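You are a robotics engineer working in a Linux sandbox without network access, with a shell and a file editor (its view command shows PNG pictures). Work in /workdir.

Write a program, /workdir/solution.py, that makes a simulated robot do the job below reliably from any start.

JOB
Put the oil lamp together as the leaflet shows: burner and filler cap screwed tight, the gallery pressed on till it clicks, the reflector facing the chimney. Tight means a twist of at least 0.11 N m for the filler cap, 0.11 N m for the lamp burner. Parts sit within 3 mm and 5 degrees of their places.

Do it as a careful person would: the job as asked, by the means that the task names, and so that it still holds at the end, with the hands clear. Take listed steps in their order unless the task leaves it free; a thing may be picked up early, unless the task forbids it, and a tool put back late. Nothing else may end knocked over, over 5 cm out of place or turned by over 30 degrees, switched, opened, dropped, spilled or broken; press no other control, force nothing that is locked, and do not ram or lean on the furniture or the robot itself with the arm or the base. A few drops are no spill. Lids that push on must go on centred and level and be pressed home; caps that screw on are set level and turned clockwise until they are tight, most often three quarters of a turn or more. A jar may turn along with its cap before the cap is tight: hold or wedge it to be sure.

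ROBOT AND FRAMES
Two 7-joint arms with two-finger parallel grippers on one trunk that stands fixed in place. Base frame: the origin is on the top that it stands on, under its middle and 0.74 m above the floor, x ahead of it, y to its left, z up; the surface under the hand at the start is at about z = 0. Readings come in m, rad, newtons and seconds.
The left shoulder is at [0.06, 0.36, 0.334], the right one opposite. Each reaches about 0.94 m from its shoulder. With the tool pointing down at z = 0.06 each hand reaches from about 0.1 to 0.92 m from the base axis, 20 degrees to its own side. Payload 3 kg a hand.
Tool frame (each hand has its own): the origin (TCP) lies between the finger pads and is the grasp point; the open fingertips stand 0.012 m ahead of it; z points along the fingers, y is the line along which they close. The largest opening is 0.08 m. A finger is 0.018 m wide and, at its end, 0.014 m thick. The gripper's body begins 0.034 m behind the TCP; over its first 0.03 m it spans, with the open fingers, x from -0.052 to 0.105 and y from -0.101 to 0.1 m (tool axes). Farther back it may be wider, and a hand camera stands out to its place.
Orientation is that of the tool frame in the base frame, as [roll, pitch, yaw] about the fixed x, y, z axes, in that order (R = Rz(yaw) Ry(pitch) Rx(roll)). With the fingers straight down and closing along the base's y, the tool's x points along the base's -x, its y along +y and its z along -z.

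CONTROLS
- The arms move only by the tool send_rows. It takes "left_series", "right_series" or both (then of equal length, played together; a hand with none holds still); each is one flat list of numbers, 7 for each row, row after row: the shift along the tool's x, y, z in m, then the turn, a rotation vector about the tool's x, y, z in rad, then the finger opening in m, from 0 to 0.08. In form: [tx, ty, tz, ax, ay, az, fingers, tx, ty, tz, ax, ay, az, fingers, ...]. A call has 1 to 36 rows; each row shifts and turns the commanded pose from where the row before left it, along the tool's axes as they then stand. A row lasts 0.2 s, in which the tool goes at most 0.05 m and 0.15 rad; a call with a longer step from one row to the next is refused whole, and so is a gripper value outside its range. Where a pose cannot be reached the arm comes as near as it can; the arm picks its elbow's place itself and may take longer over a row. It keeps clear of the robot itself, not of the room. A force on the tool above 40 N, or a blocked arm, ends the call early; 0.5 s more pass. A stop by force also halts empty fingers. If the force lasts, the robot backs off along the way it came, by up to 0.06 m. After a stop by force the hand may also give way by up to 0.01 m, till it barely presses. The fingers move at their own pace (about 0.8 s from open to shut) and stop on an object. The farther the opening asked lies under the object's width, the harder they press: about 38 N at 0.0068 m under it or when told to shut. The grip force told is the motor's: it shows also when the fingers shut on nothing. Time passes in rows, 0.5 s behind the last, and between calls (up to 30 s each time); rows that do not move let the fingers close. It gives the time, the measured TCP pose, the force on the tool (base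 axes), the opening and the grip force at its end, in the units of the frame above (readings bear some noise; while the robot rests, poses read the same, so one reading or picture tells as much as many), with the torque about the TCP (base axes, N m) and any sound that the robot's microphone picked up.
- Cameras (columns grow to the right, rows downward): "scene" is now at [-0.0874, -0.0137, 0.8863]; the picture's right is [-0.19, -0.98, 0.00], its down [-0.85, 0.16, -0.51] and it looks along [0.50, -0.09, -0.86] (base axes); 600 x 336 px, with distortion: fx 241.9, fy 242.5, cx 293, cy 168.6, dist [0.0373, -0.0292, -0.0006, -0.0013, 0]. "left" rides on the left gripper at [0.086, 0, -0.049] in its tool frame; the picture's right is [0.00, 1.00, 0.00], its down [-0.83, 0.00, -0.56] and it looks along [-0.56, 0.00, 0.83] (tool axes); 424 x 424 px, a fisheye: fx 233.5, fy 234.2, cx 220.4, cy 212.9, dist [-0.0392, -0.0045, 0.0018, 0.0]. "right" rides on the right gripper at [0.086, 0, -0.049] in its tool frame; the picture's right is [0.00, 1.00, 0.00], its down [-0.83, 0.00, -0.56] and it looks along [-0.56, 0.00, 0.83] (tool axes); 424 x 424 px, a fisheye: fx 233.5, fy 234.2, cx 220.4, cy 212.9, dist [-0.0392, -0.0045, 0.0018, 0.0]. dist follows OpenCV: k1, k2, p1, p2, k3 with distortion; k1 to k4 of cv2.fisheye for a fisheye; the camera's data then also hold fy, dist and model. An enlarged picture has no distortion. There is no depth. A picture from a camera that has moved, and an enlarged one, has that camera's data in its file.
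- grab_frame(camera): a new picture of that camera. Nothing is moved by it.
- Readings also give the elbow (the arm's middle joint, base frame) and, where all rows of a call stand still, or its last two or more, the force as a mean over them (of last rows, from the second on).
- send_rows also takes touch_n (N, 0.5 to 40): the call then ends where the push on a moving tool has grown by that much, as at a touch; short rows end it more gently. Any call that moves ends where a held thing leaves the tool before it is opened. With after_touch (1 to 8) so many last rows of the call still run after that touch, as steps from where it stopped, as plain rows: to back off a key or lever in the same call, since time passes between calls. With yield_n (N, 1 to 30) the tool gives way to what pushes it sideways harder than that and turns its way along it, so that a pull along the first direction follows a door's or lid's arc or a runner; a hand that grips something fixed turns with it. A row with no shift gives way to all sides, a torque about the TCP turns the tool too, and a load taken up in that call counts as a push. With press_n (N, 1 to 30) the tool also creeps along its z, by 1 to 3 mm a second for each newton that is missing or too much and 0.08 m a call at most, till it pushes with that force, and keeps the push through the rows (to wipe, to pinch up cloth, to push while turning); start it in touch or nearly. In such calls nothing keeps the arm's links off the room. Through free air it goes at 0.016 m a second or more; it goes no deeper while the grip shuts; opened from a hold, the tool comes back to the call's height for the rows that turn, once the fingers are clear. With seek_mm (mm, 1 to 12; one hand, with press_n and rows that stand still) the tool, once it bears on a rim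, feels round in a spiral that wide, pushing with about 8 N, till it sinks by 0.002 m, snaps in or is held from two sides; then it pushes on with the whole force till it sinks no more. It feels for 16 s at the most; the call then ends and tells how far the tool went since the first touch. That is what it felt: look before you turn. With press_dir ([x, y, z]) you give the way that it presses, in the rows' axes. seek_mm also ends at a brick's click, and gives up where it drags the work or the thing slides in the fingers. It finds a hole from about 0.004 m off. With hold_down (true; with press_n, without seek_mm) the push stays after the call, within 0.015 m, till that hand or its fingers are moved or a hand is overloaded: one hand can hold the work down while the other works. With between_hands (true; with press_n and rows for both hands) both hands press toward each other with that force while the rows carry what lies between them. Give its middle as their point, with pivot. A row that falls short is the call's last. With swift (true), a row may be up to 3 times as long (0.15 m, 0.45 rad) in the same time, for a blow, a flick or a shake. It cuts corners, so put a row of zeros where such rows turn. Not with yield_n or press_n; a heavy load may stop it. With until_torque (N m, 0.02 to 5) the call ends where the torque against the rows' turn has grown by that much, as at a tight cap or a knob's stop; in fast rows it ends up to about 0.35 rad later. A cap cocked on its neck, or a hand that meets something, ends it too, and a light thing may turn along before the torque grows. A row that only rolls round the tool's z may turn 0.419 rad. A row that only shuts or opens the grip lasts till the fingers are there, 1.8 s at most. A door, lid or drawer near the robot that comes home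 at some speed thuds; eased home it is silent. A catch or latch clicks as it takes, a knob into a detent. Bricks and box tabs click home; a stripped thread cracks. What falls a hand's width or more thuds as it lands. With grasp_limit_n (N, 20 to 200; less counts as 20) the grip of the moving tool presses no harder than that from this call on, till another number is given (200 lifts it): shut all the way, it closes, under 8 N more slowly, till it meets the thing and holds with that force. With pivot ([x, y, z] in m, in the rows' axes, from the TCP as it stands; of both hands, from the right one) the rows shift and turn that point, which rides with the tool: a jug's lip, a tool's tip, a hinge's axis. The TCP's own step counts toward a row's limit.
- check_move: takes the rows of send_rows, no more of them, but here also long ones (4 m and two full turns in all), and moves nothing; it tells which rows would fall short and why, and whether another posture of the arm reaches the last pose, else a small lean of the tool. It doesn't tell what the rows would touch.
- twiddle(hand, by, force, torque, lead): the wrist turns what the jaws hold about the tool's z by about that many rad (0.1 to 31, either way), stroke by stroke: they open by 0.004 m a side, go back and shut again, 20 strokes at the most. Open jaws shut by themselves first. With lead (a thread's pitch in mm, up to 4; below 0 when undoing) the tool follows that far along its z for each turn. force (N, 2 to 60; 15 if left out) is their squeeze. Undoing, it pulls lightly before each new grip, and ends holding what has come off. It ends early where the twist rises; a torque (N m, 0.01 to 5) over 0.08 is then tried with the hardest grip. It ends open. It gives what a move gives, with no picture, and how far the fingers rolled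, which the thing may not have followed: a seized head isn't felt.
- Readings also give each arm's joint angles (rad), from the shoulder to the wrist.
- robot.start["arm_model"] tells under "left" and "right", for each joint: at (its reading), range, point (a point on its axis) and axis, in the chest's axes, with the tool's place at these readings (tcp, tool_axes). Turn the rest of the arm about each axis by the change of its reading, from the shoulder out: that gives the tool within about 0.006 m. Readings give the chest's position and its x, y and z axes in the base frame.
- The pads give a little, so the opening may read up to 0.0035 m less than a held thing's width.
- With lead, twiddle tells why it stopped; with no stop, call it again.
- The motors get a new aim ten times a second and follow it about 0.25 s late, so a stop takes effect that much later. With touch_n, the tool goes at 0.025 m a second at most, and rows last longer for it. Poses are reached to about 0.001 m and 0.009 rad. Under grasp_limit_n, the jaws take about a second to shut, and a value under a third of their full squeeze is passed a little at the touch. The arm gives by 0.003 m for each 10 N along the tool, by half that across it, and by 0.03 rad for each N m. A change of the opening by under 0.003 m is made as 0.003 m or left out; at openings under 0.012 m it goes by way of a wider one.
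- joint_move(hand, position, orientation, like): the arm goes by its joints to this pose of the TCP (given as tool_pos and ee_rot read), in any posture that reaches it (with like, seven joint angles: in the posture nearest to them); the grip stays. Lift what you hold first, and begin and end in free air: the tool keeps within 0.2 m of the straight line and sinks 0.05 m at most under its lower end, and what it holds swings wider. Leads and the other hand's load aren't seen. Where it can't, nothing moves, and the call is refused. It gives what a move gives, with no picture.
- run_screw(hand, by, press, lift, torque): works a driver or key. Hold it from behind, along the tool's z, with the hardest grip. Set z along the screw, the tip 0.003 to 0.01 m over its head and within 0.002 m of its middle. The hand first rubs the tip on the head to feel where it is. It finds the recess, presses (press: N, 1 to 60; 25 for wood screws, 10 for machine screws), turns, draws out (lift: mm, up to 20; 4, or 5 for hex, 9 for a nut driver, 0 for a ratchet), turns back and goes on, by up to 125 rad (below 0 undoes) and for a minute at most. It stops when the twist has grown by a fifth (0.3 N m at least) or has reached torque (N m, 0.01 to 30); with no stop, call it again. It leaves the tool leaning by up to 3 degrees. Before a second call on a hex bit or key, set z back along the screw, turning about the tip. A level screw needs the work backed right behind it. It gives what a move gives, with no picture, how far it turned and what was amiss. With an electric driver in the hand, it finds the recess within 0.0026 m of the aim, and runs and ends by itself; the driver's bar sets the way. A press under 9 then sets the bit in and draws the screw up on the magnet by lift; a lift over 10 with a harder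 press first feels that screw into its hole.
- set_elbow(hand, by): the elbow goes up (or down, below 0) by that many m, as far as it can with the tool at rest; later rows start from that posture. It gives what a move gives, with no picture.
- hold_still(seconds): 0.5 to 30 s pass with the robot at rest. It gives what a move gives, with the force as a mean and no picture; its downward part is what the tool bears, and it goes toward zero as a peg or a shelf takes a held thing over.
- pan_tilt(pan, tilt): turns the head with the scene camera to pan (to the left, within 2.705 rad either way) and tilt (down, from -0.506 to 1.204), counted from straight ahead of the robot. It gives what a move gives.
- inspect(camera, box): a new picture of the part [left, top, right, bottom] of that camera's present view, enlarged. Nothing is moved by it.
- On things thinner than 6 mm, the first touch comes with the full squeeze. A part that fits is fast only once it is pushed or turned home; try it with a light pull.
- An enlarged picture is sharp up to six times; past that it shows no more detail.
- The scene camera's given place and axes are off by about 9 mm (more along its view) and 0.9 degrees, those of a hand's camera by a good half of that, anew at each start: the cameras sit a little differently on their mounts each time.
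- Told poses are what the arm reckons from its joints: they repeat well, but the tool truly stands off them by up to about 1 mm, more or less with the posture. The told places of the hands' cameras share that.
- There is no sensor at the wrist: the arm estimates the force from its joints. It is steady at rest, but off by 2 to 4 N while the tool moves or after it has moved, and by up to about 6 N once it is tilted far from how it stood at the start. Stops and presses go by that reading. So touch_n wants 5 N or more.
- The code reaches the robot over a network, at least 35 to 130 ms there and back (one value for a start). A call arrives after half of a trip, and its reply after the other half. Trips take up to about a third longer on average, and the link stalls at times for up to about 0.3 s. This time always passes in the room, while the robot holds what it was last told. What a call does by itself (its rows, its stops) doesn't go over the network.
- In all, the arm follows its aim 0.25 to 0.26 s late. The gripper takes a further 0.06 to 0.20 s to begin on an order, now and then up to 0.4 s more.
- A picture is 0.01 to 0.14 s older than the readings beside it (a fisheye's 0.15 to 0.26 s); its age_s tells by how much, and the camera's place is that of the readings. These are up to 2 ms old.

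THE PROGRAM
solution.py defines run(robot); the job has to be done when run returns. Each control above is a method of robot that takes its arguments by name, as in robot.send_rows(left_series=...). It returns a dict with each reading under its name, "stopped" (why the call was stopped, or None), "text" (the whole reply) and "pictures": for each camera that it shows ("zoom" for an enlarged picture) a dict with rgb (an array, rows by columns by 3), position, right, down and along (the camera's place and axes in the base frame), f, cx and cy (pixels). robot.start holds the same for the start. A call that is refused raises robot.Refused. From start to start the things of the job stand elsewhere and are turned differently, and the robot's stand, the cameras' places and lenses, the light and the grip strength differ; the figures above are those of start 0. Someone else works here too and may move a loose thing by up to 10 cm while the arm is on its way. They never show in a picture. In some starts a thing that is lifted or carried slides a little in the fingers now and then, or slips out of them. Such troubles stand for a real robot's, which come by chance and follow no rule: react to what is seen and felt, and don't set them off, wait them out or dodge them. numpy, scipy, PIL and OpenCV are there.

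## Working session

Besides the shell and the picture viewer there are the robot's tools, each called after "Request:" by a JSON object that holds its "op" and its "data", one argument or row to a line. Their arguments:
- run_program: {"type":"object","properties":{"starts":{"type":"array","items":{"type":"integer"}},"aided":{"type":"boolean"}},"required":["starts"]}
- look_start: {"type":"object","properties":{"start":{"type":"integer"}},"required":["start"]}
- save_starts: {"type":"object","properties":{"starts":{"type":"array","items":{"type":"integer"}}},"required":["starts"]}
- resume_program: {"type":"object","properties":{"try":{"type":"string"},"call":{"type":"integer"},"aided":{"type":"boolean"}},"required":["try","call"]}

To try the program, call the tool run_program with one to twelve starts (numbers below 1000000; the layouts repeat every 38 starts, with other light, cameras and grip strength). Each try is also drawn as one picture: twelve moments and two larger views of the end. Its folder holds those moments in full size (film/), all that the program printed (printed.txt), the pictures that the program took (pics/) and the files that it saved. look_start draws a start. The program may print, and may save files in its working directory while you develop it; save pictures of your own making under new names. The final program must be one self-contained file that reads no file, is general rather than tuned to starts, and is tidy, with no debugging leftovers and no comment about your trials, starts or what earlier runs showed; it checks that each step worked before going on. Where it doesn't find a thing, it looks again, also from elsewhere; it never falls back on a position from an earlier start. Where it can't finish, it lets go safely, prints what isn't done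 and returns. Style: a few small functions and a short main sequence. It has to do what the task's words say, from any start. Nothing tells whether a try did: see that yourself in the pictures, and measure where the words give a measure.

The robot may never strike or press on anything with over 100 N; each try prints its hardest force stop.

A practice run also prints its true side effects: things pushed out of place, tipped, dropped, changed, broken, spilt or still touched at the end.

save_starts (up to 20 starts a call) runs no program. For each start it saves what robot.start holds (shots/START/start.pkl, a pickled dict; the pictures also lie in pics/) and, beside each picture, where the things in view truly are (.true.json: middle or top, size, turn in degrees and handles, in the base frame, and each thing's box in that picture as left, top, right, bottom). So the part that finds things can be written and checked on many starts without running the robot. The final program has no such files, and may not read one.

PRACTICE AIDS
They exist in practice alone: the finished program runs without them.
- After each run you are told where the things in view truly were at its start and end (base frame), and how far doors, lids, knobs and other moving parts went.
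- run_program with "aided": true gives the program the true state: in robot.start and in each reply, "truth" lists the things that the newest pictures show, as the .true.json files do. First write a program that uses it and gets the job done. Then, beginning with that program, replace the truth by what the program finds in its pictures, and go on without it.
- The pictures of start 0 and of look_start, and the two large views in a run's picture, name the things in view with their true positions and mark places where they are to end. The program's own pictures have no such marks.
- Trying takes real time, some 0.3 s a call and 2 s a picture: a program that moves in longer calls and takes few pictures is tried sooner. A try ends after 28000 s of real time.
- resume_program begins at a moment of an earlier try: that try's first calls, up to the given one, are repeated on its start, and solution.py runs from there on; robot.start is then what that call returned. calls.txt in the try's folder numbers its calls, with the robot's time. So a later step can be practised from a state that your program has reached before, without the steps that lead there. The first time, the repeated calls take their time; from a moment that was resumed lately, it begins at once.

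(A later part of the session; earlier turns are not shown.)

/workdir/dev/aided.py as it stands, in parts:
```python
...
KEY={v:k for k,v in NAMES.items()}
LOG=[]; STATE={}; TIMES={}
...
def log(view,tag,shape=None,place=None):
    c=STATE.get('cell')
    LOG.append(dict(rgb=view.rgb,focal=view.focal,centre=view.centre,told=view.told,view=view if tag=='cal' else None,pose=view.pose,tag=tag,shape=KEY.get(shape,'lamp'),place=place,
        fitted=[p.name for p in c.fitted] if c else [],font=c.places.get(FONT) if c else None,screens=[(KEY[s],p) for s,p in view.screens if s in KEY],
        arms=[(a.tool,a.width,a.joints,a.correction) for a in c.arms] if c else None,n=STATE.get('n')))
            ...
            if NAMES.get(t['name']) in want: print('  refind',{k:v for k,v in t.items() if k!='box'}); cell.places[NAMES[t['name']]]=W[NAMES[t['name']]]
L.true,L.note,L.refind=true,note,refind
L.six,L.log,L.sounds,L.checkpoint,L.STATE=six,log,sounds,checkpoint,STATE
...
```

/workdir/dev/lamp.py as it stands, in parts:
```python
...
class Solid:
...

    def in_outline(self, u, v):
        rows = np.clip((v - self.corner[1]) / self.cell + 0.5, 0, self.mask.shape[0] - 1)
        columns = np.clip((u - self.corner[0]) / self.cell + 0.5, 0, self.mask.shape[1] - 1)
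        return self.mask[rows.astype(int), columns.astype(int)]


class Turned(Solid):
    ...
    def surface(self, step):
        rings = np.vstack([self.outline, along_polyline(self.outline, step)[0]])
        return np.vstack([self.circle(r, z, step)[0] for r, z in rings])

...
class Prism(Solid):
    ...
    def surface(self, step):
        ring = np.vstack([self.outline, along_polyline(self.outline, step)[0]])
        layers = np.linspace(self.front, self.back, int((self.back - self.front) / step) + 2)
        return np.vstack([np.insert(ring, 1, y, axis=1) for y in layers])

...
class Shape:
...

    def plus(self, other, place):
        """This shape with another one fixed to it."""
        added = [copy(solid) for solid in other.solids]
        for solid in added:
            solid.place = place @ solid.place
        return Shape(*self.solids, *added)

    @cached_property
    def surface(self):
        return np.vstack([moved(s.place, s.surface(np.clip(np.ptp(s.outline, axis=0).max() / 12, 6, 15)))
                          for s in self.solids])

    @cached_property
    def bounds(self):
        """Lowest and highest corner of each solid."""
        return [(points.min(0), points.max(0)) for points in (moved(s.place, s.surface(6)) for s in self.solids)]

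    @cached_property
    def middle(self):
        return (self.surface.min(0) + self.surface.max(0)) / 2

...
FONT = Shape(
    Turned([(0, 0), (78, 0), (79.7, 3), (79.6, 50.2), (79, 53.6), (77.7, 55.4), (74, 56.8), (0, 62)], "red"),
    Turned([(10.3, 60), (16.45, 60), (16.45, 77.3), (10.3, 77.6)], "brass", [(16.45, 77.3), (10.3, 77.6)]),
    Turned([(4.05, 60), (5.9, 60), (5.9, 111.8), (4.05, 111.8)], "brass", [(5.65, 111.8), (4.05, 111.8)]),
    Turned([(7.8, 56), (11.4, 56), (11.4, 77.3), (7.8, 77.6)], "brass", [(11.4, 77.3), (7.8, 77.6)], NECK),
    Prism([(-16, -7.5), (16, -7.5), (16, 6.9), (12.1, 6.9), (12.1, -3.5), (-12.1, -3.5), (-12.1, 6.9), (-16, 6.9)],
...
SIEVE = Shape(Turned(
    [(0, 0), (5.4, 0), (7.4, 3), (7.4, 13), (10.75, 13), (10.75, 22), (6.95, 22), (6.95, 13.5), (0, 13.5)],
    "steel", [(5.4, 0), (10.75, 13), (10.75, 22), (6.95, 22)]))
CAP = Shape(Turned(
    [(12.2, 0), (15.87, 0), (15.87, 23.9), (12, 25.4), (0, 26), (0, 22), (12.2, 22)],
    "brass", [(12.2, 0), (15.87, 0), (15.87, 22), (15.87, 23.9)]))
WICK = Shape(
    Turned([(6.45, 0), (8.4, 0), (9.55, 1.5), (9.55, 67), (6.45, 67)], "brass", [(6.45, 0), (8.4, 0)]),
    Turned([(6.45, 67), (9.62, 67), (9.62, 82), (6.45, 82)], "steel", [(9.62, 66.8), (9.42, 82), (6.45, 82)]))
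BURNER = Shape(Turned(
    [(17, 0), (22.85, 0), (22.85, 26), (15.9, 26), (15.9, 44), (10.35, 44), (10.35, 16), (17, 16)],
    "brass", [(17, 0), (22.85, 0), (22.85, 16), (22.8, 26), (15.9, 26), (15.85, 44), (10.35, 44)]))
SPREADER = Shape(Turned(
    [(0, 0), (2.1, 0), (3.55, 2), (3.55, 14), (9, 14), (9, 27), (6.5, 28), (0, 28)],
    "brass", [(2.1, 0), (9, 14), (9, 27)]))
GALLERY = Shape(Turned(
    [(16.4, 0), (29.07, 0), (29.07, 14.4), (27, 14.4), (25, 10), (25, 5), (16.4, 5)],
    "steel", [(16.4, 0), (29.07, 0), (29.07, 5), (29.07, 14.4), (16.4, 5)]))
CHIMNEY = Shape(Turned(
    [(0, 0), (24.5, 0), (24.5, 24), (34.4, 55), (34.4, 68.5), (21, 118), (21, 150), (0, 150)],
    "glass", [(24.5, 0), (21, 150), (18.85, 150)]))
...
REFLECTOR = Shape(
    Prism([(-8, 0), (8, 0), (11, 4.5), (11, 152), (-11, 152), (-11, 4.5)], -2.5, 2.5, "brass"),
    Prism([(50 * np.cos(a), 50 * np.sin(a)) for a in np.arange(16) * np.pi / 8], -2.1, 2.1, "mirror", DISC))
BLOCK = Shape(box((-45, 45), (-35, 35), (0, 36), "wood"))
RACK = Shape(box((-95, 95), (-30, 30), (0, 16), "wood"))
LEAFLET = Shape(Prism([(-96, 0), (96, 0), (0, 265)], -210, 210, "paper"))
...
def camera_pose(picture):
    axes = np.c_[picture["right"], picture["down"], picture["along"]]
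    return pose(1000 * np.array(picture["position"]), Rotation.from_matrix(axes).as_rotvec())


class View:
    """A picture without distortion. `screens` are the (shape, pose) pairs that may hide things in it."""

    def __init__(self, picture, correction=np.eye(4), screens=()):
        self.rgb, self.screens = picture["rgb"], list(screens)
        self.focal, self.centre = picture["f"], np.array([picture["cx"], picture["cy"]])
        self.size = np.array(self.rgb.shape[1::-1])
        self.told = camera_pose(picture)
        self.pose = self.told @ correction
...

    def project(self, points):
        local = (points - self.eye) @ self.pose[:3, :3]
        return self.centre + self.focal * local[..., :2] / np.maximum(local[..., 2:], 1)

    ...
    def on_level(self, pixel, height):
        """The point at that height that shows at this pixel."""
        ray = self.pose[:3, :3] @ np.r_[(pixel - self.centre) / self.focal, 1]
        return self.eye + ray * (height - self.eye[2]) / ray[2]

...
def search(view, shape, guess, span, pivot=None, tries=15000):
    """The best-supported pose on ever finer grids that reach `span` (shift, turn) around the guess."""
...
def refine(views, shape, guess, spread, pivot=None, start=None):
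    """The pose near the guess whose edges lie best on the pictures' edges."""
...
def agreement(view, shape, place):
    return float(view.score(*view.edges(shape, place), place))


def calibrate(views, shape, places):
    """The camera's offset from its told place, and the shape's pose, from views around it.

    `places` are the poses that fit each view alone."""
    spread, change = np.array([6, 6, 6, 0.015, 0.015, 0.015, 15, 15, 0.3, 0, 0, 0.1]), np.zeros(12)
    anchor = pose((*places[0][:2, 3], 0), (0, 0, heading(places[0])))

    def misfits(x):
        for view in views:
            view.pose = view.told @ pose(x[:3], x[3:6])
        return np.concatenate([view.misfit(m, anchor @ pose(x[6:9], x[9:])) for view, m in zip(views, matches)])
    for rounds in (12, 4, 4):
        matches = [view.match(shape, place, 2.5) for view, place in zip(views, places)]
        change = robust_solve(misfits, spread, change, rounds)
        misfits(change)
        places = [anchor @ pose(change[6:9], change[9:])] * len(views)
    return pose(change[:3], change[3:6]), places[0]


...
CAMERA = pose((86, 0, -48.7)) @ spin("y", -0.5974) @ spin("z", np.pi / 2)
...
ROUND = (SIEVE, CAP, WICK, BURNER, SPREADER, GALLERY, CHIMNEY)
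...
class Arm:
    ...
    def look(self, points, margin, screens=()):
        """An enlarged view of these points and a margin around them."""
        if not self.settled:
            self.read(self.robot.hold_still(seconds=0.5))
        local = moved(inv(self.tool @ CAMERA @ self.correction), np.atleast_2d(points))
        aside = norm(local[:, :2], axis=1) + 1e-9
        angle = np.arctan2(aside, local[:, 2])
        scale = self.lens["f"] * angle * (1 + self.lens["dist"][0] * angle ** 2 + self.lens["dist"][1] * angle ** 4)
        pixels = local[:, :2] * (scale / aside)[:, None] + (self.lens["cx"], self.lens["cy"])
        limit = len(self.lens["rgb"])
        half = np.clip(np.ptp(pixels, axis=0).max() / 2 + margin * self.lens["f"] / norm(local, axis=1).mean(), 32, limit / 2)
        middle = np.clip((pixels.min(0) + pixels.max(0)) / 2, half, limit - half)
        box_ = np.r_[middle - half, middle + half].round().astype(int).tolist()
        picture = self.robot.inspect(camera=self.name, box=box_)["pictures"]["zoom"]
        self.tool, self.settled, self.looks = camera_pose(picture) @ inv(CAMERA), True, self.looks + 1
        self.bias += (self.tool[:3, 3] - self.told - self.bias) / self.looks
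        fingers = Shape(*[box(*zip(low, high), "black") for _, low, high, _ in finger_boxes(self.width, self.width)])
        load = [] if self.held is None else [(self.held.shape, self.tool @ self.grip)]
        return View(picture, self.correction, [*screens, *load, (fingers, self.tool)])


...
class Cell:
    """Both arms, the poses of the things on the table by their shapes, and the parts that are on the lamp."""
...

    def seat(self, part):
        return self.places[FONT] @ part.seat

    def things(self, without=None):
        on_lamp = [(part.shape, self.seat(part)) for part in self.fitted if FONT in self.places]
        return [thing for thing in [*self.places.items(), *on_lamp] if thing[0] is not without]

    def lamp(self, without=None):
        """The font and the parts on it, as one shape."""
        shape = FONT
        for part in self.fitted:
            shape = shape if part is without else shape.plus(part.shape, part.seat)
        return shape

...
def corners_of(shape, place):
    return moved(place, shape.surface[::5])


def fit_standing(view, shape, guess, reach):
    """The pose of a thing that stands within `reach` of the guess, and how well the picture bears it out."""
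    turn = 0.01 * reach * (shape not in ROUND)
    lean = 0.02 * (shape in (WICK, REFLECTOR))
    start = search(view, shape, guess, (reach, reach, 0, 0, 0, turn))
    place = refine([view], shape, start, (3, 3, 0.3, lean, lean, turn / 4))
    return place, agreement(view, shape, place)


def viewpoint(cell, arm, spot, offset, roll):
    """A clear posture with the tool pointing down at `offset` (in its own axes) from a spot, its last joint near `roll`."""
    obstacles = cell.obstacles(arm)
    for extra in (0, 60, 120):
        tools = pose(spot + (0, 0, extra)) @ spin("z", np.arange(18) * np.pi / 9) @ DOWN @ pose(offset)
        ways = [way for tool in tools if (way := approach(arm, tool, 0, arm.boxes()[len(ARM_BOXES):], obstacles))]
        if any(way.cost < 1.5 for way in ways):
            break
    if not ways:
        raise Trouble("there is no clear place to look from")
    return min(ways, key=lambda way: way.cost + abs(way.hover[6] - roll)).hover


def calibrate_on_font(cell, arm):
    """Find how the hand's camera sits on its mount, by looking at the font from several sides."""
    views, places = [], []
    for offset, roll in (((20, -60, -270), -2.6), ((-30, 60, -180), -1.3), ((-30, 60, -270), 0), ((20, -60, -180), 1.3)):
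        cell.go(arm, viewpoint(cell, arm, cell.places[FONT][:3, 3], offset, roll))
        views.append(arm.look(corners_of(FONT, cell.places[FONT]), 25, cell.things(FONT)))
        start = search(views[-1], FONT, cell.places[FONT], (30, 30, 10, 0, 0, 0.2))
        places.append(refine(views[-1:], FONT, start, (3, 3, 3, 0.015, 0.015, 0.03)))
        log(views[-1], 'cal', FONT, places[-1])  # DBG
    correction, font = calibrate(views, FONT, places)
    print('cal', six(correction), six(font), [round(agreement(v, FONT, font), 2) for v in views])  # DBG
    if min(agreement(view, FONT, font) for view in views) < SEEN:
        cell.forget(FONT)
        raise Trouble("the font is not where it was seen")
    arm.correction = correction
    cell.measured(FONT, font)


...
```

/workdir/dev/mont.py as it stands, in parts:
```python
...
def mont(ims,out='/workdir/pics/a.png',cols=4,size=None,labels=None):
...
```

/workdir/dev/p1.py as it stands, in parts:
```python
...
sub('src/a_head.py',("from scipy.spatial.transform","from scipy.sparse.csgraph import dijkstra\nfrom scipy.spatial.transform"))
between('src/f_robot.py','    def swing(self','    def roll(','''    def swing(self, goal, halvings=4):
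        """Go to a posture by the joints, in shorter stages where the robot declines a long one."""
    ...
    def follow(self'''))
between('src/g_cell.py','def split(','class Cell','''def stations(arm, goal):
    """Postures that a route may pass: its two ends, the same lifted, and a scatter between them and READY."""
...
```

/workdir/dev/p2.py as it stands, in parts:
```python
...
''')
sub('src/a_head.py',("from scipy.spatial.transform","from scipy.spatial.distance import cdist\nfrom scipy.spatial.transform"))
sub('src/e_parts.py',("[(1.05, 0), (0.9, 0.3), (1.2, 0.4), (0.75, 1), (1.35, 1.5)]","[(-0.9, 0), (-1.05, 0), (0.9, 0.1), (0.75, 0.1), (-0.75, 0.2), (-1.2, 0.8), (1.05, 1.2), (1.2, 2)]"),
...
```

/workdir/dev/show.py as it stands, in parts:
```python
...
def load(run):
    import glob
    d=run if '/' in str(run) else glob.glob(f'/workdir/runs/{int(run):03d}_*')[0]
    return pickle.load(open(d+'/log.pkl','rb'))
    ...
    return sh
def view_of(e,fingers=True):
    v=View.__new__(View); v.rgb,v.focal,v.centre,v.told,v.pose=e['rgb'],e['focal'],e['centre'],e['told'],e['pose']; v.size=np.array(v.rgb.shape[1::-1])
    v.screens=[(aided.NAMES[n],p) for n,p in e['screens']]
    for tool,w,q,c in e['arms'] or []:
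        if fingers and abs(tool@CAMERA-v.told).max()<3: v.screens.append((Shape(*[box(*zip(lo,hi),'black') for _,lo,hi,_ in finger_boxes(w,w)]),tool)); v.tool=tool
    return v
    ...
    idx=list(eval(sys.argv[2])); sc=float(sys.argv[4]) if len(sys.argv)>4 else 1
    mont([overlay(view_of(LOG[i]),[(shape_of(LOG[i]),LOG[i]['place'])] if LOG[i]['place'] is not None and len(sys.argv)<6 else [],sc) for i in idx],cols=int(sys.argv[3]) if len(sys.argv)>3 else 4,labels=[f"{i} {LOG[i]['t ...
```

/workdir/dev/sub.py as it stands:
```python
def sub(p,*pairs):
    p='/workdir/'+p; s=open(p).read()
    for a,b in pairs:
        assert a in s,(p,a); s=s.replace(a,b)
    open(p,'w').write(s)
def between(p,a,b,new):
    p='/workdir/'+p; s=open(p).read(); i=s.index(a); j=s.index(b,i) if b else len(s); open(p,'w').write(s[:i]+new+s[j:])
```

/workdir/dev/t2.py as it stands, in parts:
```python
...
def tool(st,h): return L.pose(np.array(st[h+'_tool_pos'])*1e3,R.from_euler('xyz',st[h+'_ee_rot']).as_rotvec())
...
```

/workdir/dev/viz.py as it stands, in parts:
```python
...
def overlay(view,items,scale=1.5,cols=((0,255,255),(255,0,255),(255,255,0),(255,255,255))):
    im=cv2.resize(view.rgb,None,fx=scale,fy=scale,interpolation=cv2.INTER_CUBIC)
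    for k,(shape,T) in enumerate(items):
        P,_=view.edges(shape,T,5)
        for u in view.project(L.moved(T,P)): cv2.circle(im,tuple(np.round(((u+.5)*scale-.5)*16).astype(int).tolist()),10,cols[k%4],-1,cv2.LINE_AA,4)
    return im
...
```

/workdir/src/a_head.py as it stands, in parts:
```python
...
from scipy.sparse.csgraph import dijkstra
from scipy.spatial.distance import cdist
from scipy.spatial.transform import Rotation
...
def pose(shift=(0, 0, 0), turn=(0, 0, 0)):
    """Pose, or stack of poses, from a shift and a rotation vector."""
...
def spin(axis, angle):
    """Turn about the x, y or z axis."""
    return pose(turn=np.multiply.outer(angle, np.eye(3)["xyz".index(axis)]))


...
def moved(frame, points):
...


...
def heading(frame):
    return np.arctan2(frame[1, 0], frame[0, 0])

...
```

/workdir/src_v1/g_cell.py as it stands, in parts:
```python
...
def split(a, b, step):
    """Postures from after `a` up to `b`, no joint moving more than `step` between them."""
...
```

View /workdir/pics/a.png

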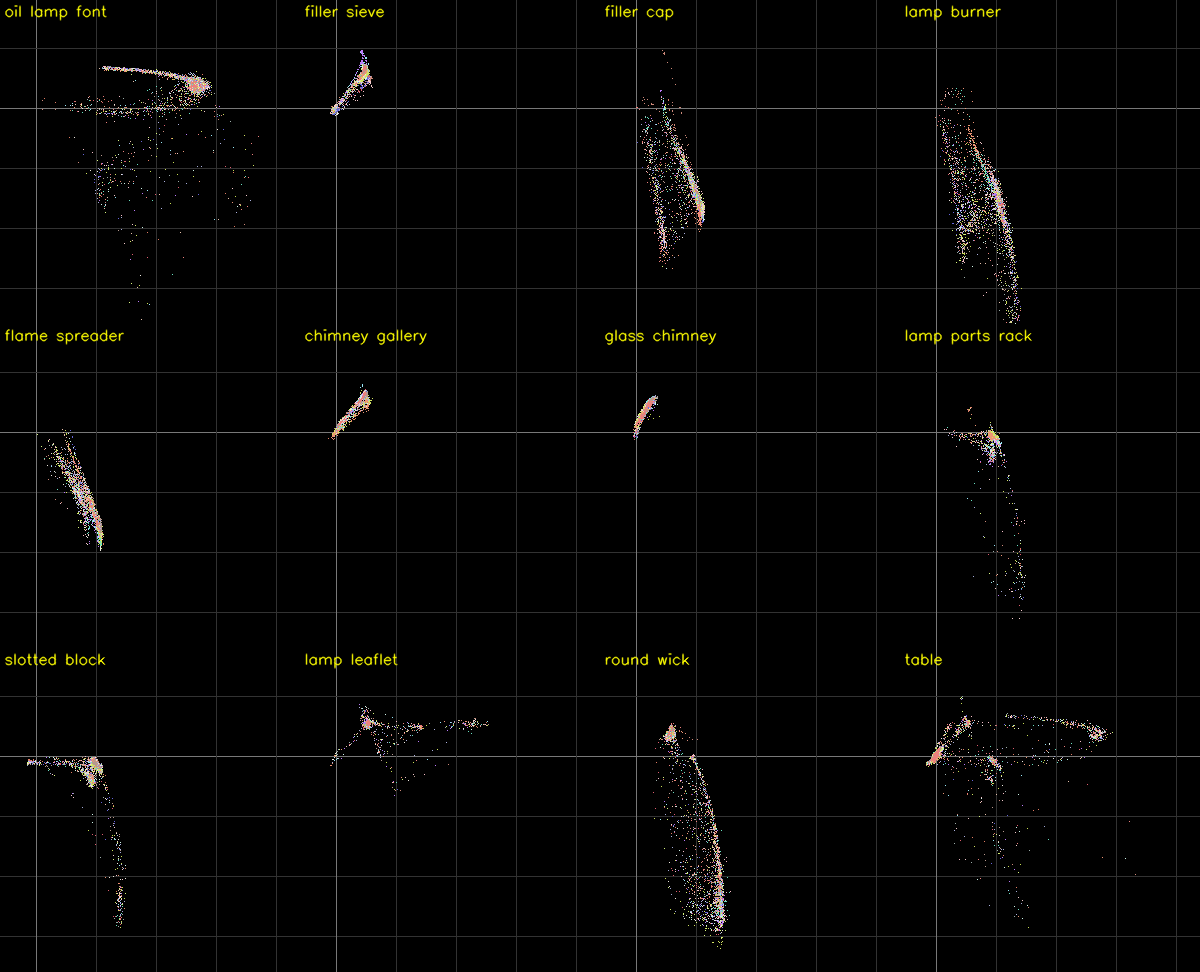

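```bash
cd /workdir/dev; cat > p3.py <<'E'
from sub import *
between('src/c_fit.py','class View:','    def project(','''def view_of(picture, correction=np.eye(4), screens=()):
    centre = np.array([picture["cx"], picture["cy"]])
    return View(picture["rgb"], picture["f"], centre, camera_pose(picture) @ correction, screens)


class View:
    """A picture without distortion. `screens` are the (shape, pose) pairs that may hide things in it."""

    def __init__(self, rgb, focal, centre, place, screens=()):
        self.rgb, self.focal, self.centre, self.pose, self.screens = rgb, focal, centre, place, list(screens)
        self.size = np.array(rgb.shape[1::-1])

    @property
    def eye(self):
        return self.pose[:3, 3]

    def reduced(self, scale):
        """The same view with fewer pixels."""
        if scale >= 1:
            return self
        rgb = cv2.resize(self.rgb, None, fx=scale, fy=scale, interpolation=cv2.INTER_AREA)
        return View(rgb, self.focal * scale, (self.centre + 0.5) * scale - 0.5, self.pose, self.screens)

    def around(self, pixels, margin):
        """The part of the view that holds these pixels."""
        low, high = (pixels.min(0) - margin).clip(0).astype(int), (pixels.max(0) + margin).astype(int)
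        return View(self.rgb[low[1]:high[1], low[0]:high[0]], self.focal, self.centre - low, self.pose, self.screens)

''')
sub('src/c_fit.py',('''        for view in views:
            view.pose = view.told @ pose(x[:3], x[3:6])''','''        for view, camera in zip(views, told):
            view.pose = camera @ pose(x[:3], x[3:6])'''),
('''    anchor = pose((*places[0][:2, 3], 0), (0, 0, heading(places[0])))
''','''    anchor, told = pose((*places[0][:2, 3], 0), (0, 0, heading(places[0]))), [view.pose for view in views]
'''))
sub('src/f_robot.py',("return View(picture,","return view_of(picture,"))
sub('src/h_look.py',("arm.correction = correction","arm.correction = arm.correction @ correction"),("(30, 30, 10, 0, 0, 0.2)","(45, 45, 10, 0, 0, 0.15)"),("cell.places[FONT]), 25, cell.things(FONT)","cell.places[FONT]), 35, cell.things(FONT)"))
sub('src/a_head.py',("from scipy.spatial.distance","from scipy.spatial import ConvexHull\nfrom scipy.spatial.distance"))
sub('dev/aided.py',("told=view.told","told=view.pose"),("View(","view_of("))
sub('dev/show.py',("def view_of(e,fingers=True)","def view_at(e,fingers=True)"),("overlay(view_of(","overlay(view_at("),("abs(tool@CAMERA-v.told).max()<3","abs(tool@CAMERA-v.told).max()<15"))
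E
python3 p3.py; cat > ../src/i_find.py <<'E'
# ---------------------------------------------------------------- finding things

THINGS = (LEAFLET, FONT, BLOCK, REFLECTOR, RACK, WICK, CHIMNEY, BURNER, GALLERY, CAP, SIEVE, SPREADER)
FOUND = 1.1


def top_view(views, low, high):
    """Views from one spot, joined into one that looks straight down and shows a millimetre of the table per pixel."""
    eye, size = views[0].eye, (int(high[1] - low[1]), int(high[0] - low[0]))
    place, centre = pose(eye) @ spin("z", -np.pi / 2) @ spin("x", np.pi), (high - eye[:2])[::-1]

    def lens(focal, middle):
        return np.array([(focal, 0, middle[0]), (0, focal, middle[1]), (0, 0, 1)])
    total = 0
    for view in views:
        weight = np.outer(*map(np.hanning, view.size[::-1]))[..., None] * (view.focal / 500) ** 6
        warp = lens(eye[2], centre) @ place[:3, :3].T @ view.pose[:3, :3] @ inv(lens(view.focal, view.centre))
        total = total + cv2.warpPerspective(np.dstack([view.rgb * weight, weight]).astype(np.float32), warp, size)
    return View((total[..., :3] / (total[..., 3:] + 1e-12)).astype(np.uint8), eye[2], centre, place)


def colour_masks(rgb):
    """Which pixels have which colour, judged against the table's green."""
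    logs = np.log(cv2.GaussianBlur(rgb.astype(np.float32), (0, 0), 1) + 6)
    tint = logs[..., ::2] - logs[..., 1:2]
    green = tint[(tint < -0.12).all(-1)]
    red, blue = np.moveaxis(tint - (np.median(green, axis=0) if len(green) else 0), -1, 0)
    grey = (red > 0.12) & (red < 0.42) & (blue > 0.12) & (blue < 0.48)
    masks = {"red": (red > 0.9) & (blue > -0.2), "brass": blue < -0.33, "steel": grey, "paper": grey,
             "wood": (red > 0.3) & (red < 0.65) & (abs(blue + 0.1) < 0.2),
             "glass": (red < 0.18) & (blue > 0.08) & (blue > 1.4 * red + 0.01)}
    return {colour: cv2.morphologyEx((mask & rgb.any(-1)).astype(np.uint8), cv2.MORPH_OPEN, np.ones((3, 3)))
            for colour, mask in masks.items()}


def silhouette(view, solid, place):
    return cv2.convexHull(view.project(moved(place, solid.skin)).astype(np.float32))


def centroid(outline):
    moments = cv2.moments(outline)
    return np.array([moments["m10"], moments["m01"]]) / moments["m00"]


def overlap(a, b):
    shared = cv2.intersectConvexConvex(a, b)[0]
    return shared / (cv2.contourArea(a) + cv2.contourArea(b) - shared)


def rests(shape):
    """Poses in which a thing may rest, each with what speaks against it."""
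    headings = spin("z", np.arange(24) * np.pi / 12)
    if shape not in ROUND:
        return [(place, 0) for place in headings]
    outline = np.vstack([solid.outline for solid in shape.solids])
    hull, found = ConvexHull(np.vstack([outline, outline * (-1, 1)])), [(pose((0, 0, 4 * (shape is WICK))), 0)]
    for (outward, up, offset), ends in zip(hull.equations, hull.points[hull.simplices]):
        tilt = np.arctan2(outward, -up)
        if 1 < tilt < 2.2 and norm(ends[0] - ends[1]) > 8:
            found += [(place, 0.12) for place in headings @ pose((0, 0, -offset)) @ spin("y", np.pi / 2 - tilt + np.pi / 2 - np.pi + 2 * tilt)]
    return found


def fit_patch(view, shape, patch):
    """The merit and the pose of the shape that best explains a patch of its colour."""
    body, guesses = shape.solids[0], []
    for place, doubt in rests(shape):
        for _ in range(2):
            here, there = (view.on_level(centroid(o), shape.middle[2]) for o in (silhouette(view, body, place), patch))
            place = pose(there - here) @ place
        guesses.append((overlap(silhouette(view, body, place), patch) - doubt, place))
    best = max(merit for merit, _ in guesses)
    view = view.around(patch[:, 0], 60).reduced(120 / shape.radius)
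    fits = [(merit, *fit_resting(view, shape, place, 8)) for merit, place in guesses if merit > max(best - 0.06, 0.4)]
    return max([(merit + quality, place, merit) for merit, place, quality in fits], key=lambda fit: fit[0], default=(0, None, 0))


def locate(view, masks, shape):
    """Where the view shows a thing, or None."""
    contours, _ = cv2.findContours(masks[shape.solids[0].colour], cv2.RETR_LIST, cv2.CHAIN_APPROX_SIMPLE)
    patches = [cv2.convexHull(c).astype(np.float32) for c in contours
               if 0.2 < -cv2.contourArea(c, True) / shape.radius ** 2 < 8]
    fits = sorted([fit_patch(view, shape, patch) for patch in patches], key=lambda fit: -fit[0])
    STATE['fits'] = fits  # DBG
    return fits[0][1] if fits and fits[0][0] > FOUND else None


def find_things(cell, view, record):
    """Search a top view for the things that are missing, the large ones first, and blank out each that is known."""
    masks = colour_masks(view.rgb)
    for shape in THINGS:
        if shape in cell.missing():
            if shape is not REFLECTOR:
                place = locate(view, masks, shape)
            else:
                place = fit_reflector(view, cell.places[BLOCK])
            if place is not None:
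                record(shape, place)
            found_hook(view, shape, place)  # DBG
        if shape in cell.places:
            for solid in (cell.lamp() if shape is FONT else shape).solids:
                outline = silhouette(view, solid, cell.places[shape]).astype(np.int32)
                for colour in [solid.colour] if solid.colour in ("wood", "glass", "brass") else masks:
                    cv2.polylines(cv2.fillConvexPoly(masks[colour], outline, 0), [outline], True, 0, 9)
            view.screens = cell.things()


E
cat > p4.py <<'E'
from sub import *
sub('src/i_find.py',('np.pi / 2 - tilt + np.pi / 2 - np.pi + 2 * tilt','tilt'))
sub('src/b_shapes.py',('''    def in_outline(''','''    @cached_property
    def skin(self):
        """Points on its surface, in the frame of the shape that it belongs to."""
        return moved(self.place, self.surface(np.clip(np.ptp(self.outline, axis=0).max() / 12, 5, 15)))

    def in_outline('''),
('''        for solid in added:
            solid.place = place @ solid.place
''','''        for solid in added:
            solid.skin, solid.place = moved(place, solid.skin), place @ solid.place
'''),
('''        return np.vstack([moved(s.place, s.surface(np.clip(np.ptp(s.outline, axis=0).max() / 12, 6, 15)))
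                          for s in self.solids])''','''        return np.vstack([solid.skin for solid in self.solids])'''),
('''[(points.min(0), points.max(0)) for points in (moved(s.place, s.surface(6)) for s in self.solids)]''','''[(solid.skin.min(0), solid.skin.max(0)) for solid in self.solids]'''))
between('src/h_look.py','def fit_standing(','def viewpoint(','''def fit_resting(view, shape, guess, reach):
    """The pose of a thing that rests within `reach` of the guess, and how well the picture bears it out."""
    upright, pivot = guess[2, 2] > 0.9, pose(moved(guess, shape.middle)[0] * (1, 1, 0))
    turn = 0 if upright and shape in ROUND else min(0.3, reach / shape.radius + 0.05)
    lean = 0.02 * (upright and shape is WICK)
    start = search(view, shape, guess, (reach, reach, 0, 0, 0, turn), pivot)
    place = refine([view], shape, start, (3, 3, 0.3, lean, lean, turn / 4), start @ inv(guess) @ pivot)
    return place, agreement(view, shape, place)


def fit_reflector(view, block):
    """The pose of the reflector, which stands in the middle of its block and faces either way; None if it does not."""
    guesses = block @ spin("z", np.array([0, np.pi])) @ pose((0, 0, 4))
    view = view.around(view.project(corners_of(REFLECTOR, guesses[0])), 30)
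    places = [refine([view], REFLECTOR, guess, (0.3, 1, 0.3, 0.015, 0.005, 0.02),
                     start=search(view, REFLECTOR, guess, (0, 1.5, 0, 0.025, 0, 0.04))) for guess in guesses]
    merits = [agreement(view, REFLECTOR, place) for place in places]
    STATE['fits'] = sorted([(m, p, 0) for m, p in zip(merits, places)], key=lambda f: -f[0])  # DBG
    return places[np.argmax(merits)] if max(merits) > 0.35 else None


''')
sub('src/h_look.py',('fit_standing(','fit_resting('))
sub('src/g_cell.py',('''    def seat(self''','''    def missing(self):
        used = [part.shape for part in self.fitted + [arm.held for arm in self.arms] if part]
        return [shape for shape in THINGS if shape not in self.places and shape not in used]

    def seat(self'''))
sub('dev/aided.py',("L.true,L.note","L.found_hook=lambda *a:None\nL.true,L.note"))
E
python3 p4.py; python3 build.py; cat > d1.py <<'E'
from viz import *
import aided,glob,time,sys
from show import *
import lamp
class R:
    class Refused(Exception): pass
runs=sorted(glob.glob('/workdir/runs/020*')+glob.glob('/workdir/runs/017*')+glob.glob('/workdir/runs/016*'))
def cell0():
    r=R(); r.start=pickle.load(open('/workdir/shots/0/start.pkl','rb')); return Cell(r)
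if __name__=='__main__':
  ims=[]
  for k in eval(sys.argv[1]):
    r=runs[k]; LOG,T=load(r); V=[view_at(e,False) for e in LOG if e['tag'] in('A','tile','scene','Ascene')][:10]
    if not V: continue
    v=top_view(V,np.array([-40,-700]),np.array([1050,700])); W=aided.places(T); c=cell0(); out=[]; t=time.time()
    def hook(view,sh,p):
        F=aided.STATE['fits']; e='-' if p is None else '?' if sh not in W else f"{norm((p-W[sh])[:2,3]):.0f}"
        if p is not None and sh in W and sh not in ROUND: a=(heading(p)-heading(W[sh])); m=np.pi*(1+(sh in(FONT,REFLECTOR))); e+=f"/{np.degrees((a+m/2)%m-m/2):.0f}d"
        if p is not None and p[2,2]<.9: e+='L'
        out.append(f"{aided.KEY[sh].split()[-1][:4]} {e} "+','.join(f"{f[0]:.2f}" for f in F[:2] if f[0]>0))
    lamp.found_hook=hook; find_things(c,v,c.sighted); print(k,r[-3:],' | '.join(out),round(time.time()-t),flush=True)
    if len(sys.argv)>2:
        m=colour_masks(v.rgb); im=v.rgb//3
        for col,cc in dict(red=(255,0,0),brass=(255,255,0),wood=(200,120,60),steel=(200,200,200),glass=(0,120,255)).items(): im[m[col]>0]=cc
        v.screens=[]; ims+=[cv2.resize(x,None,fx=.6,fy=.6,interpolation=cv2.INTER_AREA) for x in (overlay(v,list(c.places.items()),1),im)]
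  if ims: mont(ims,cols=2)
E
python3 d1.py "[12,15,16]" 1
```

```text
12 100 leaf 56/7d 1.21,0.92 | font 17/-1d 1.73 | bloc 15/-1d 1.76,0.81 | refl 16/-0d 0.62,0.28 | rack 18/-1d 1.83 | wick 19 1.44,1.41 | chim 13 1.54,0.75 | burn 17 1.74,0.98 | gall 12 1.79,1.01 | cap 14 1.77 | siev - 0.81,0.64 | spre 18 1.68 8
16 113 leaf 26/-7d 1.20,0.99 | font 14/-1d 1.69 | bloc 16/-0d 1.70,0.77 | refl 15/-0d 0.58,0.29 | rack 12/-0d 1.74 | wick 11 1.43,0.99 | chim 16 1.51 | burn 12 1.79,0.93 | gall 16 1.78,1.12 | cap 12 1.87 | siev 23 1.21 | spre 12 1.72 7
```

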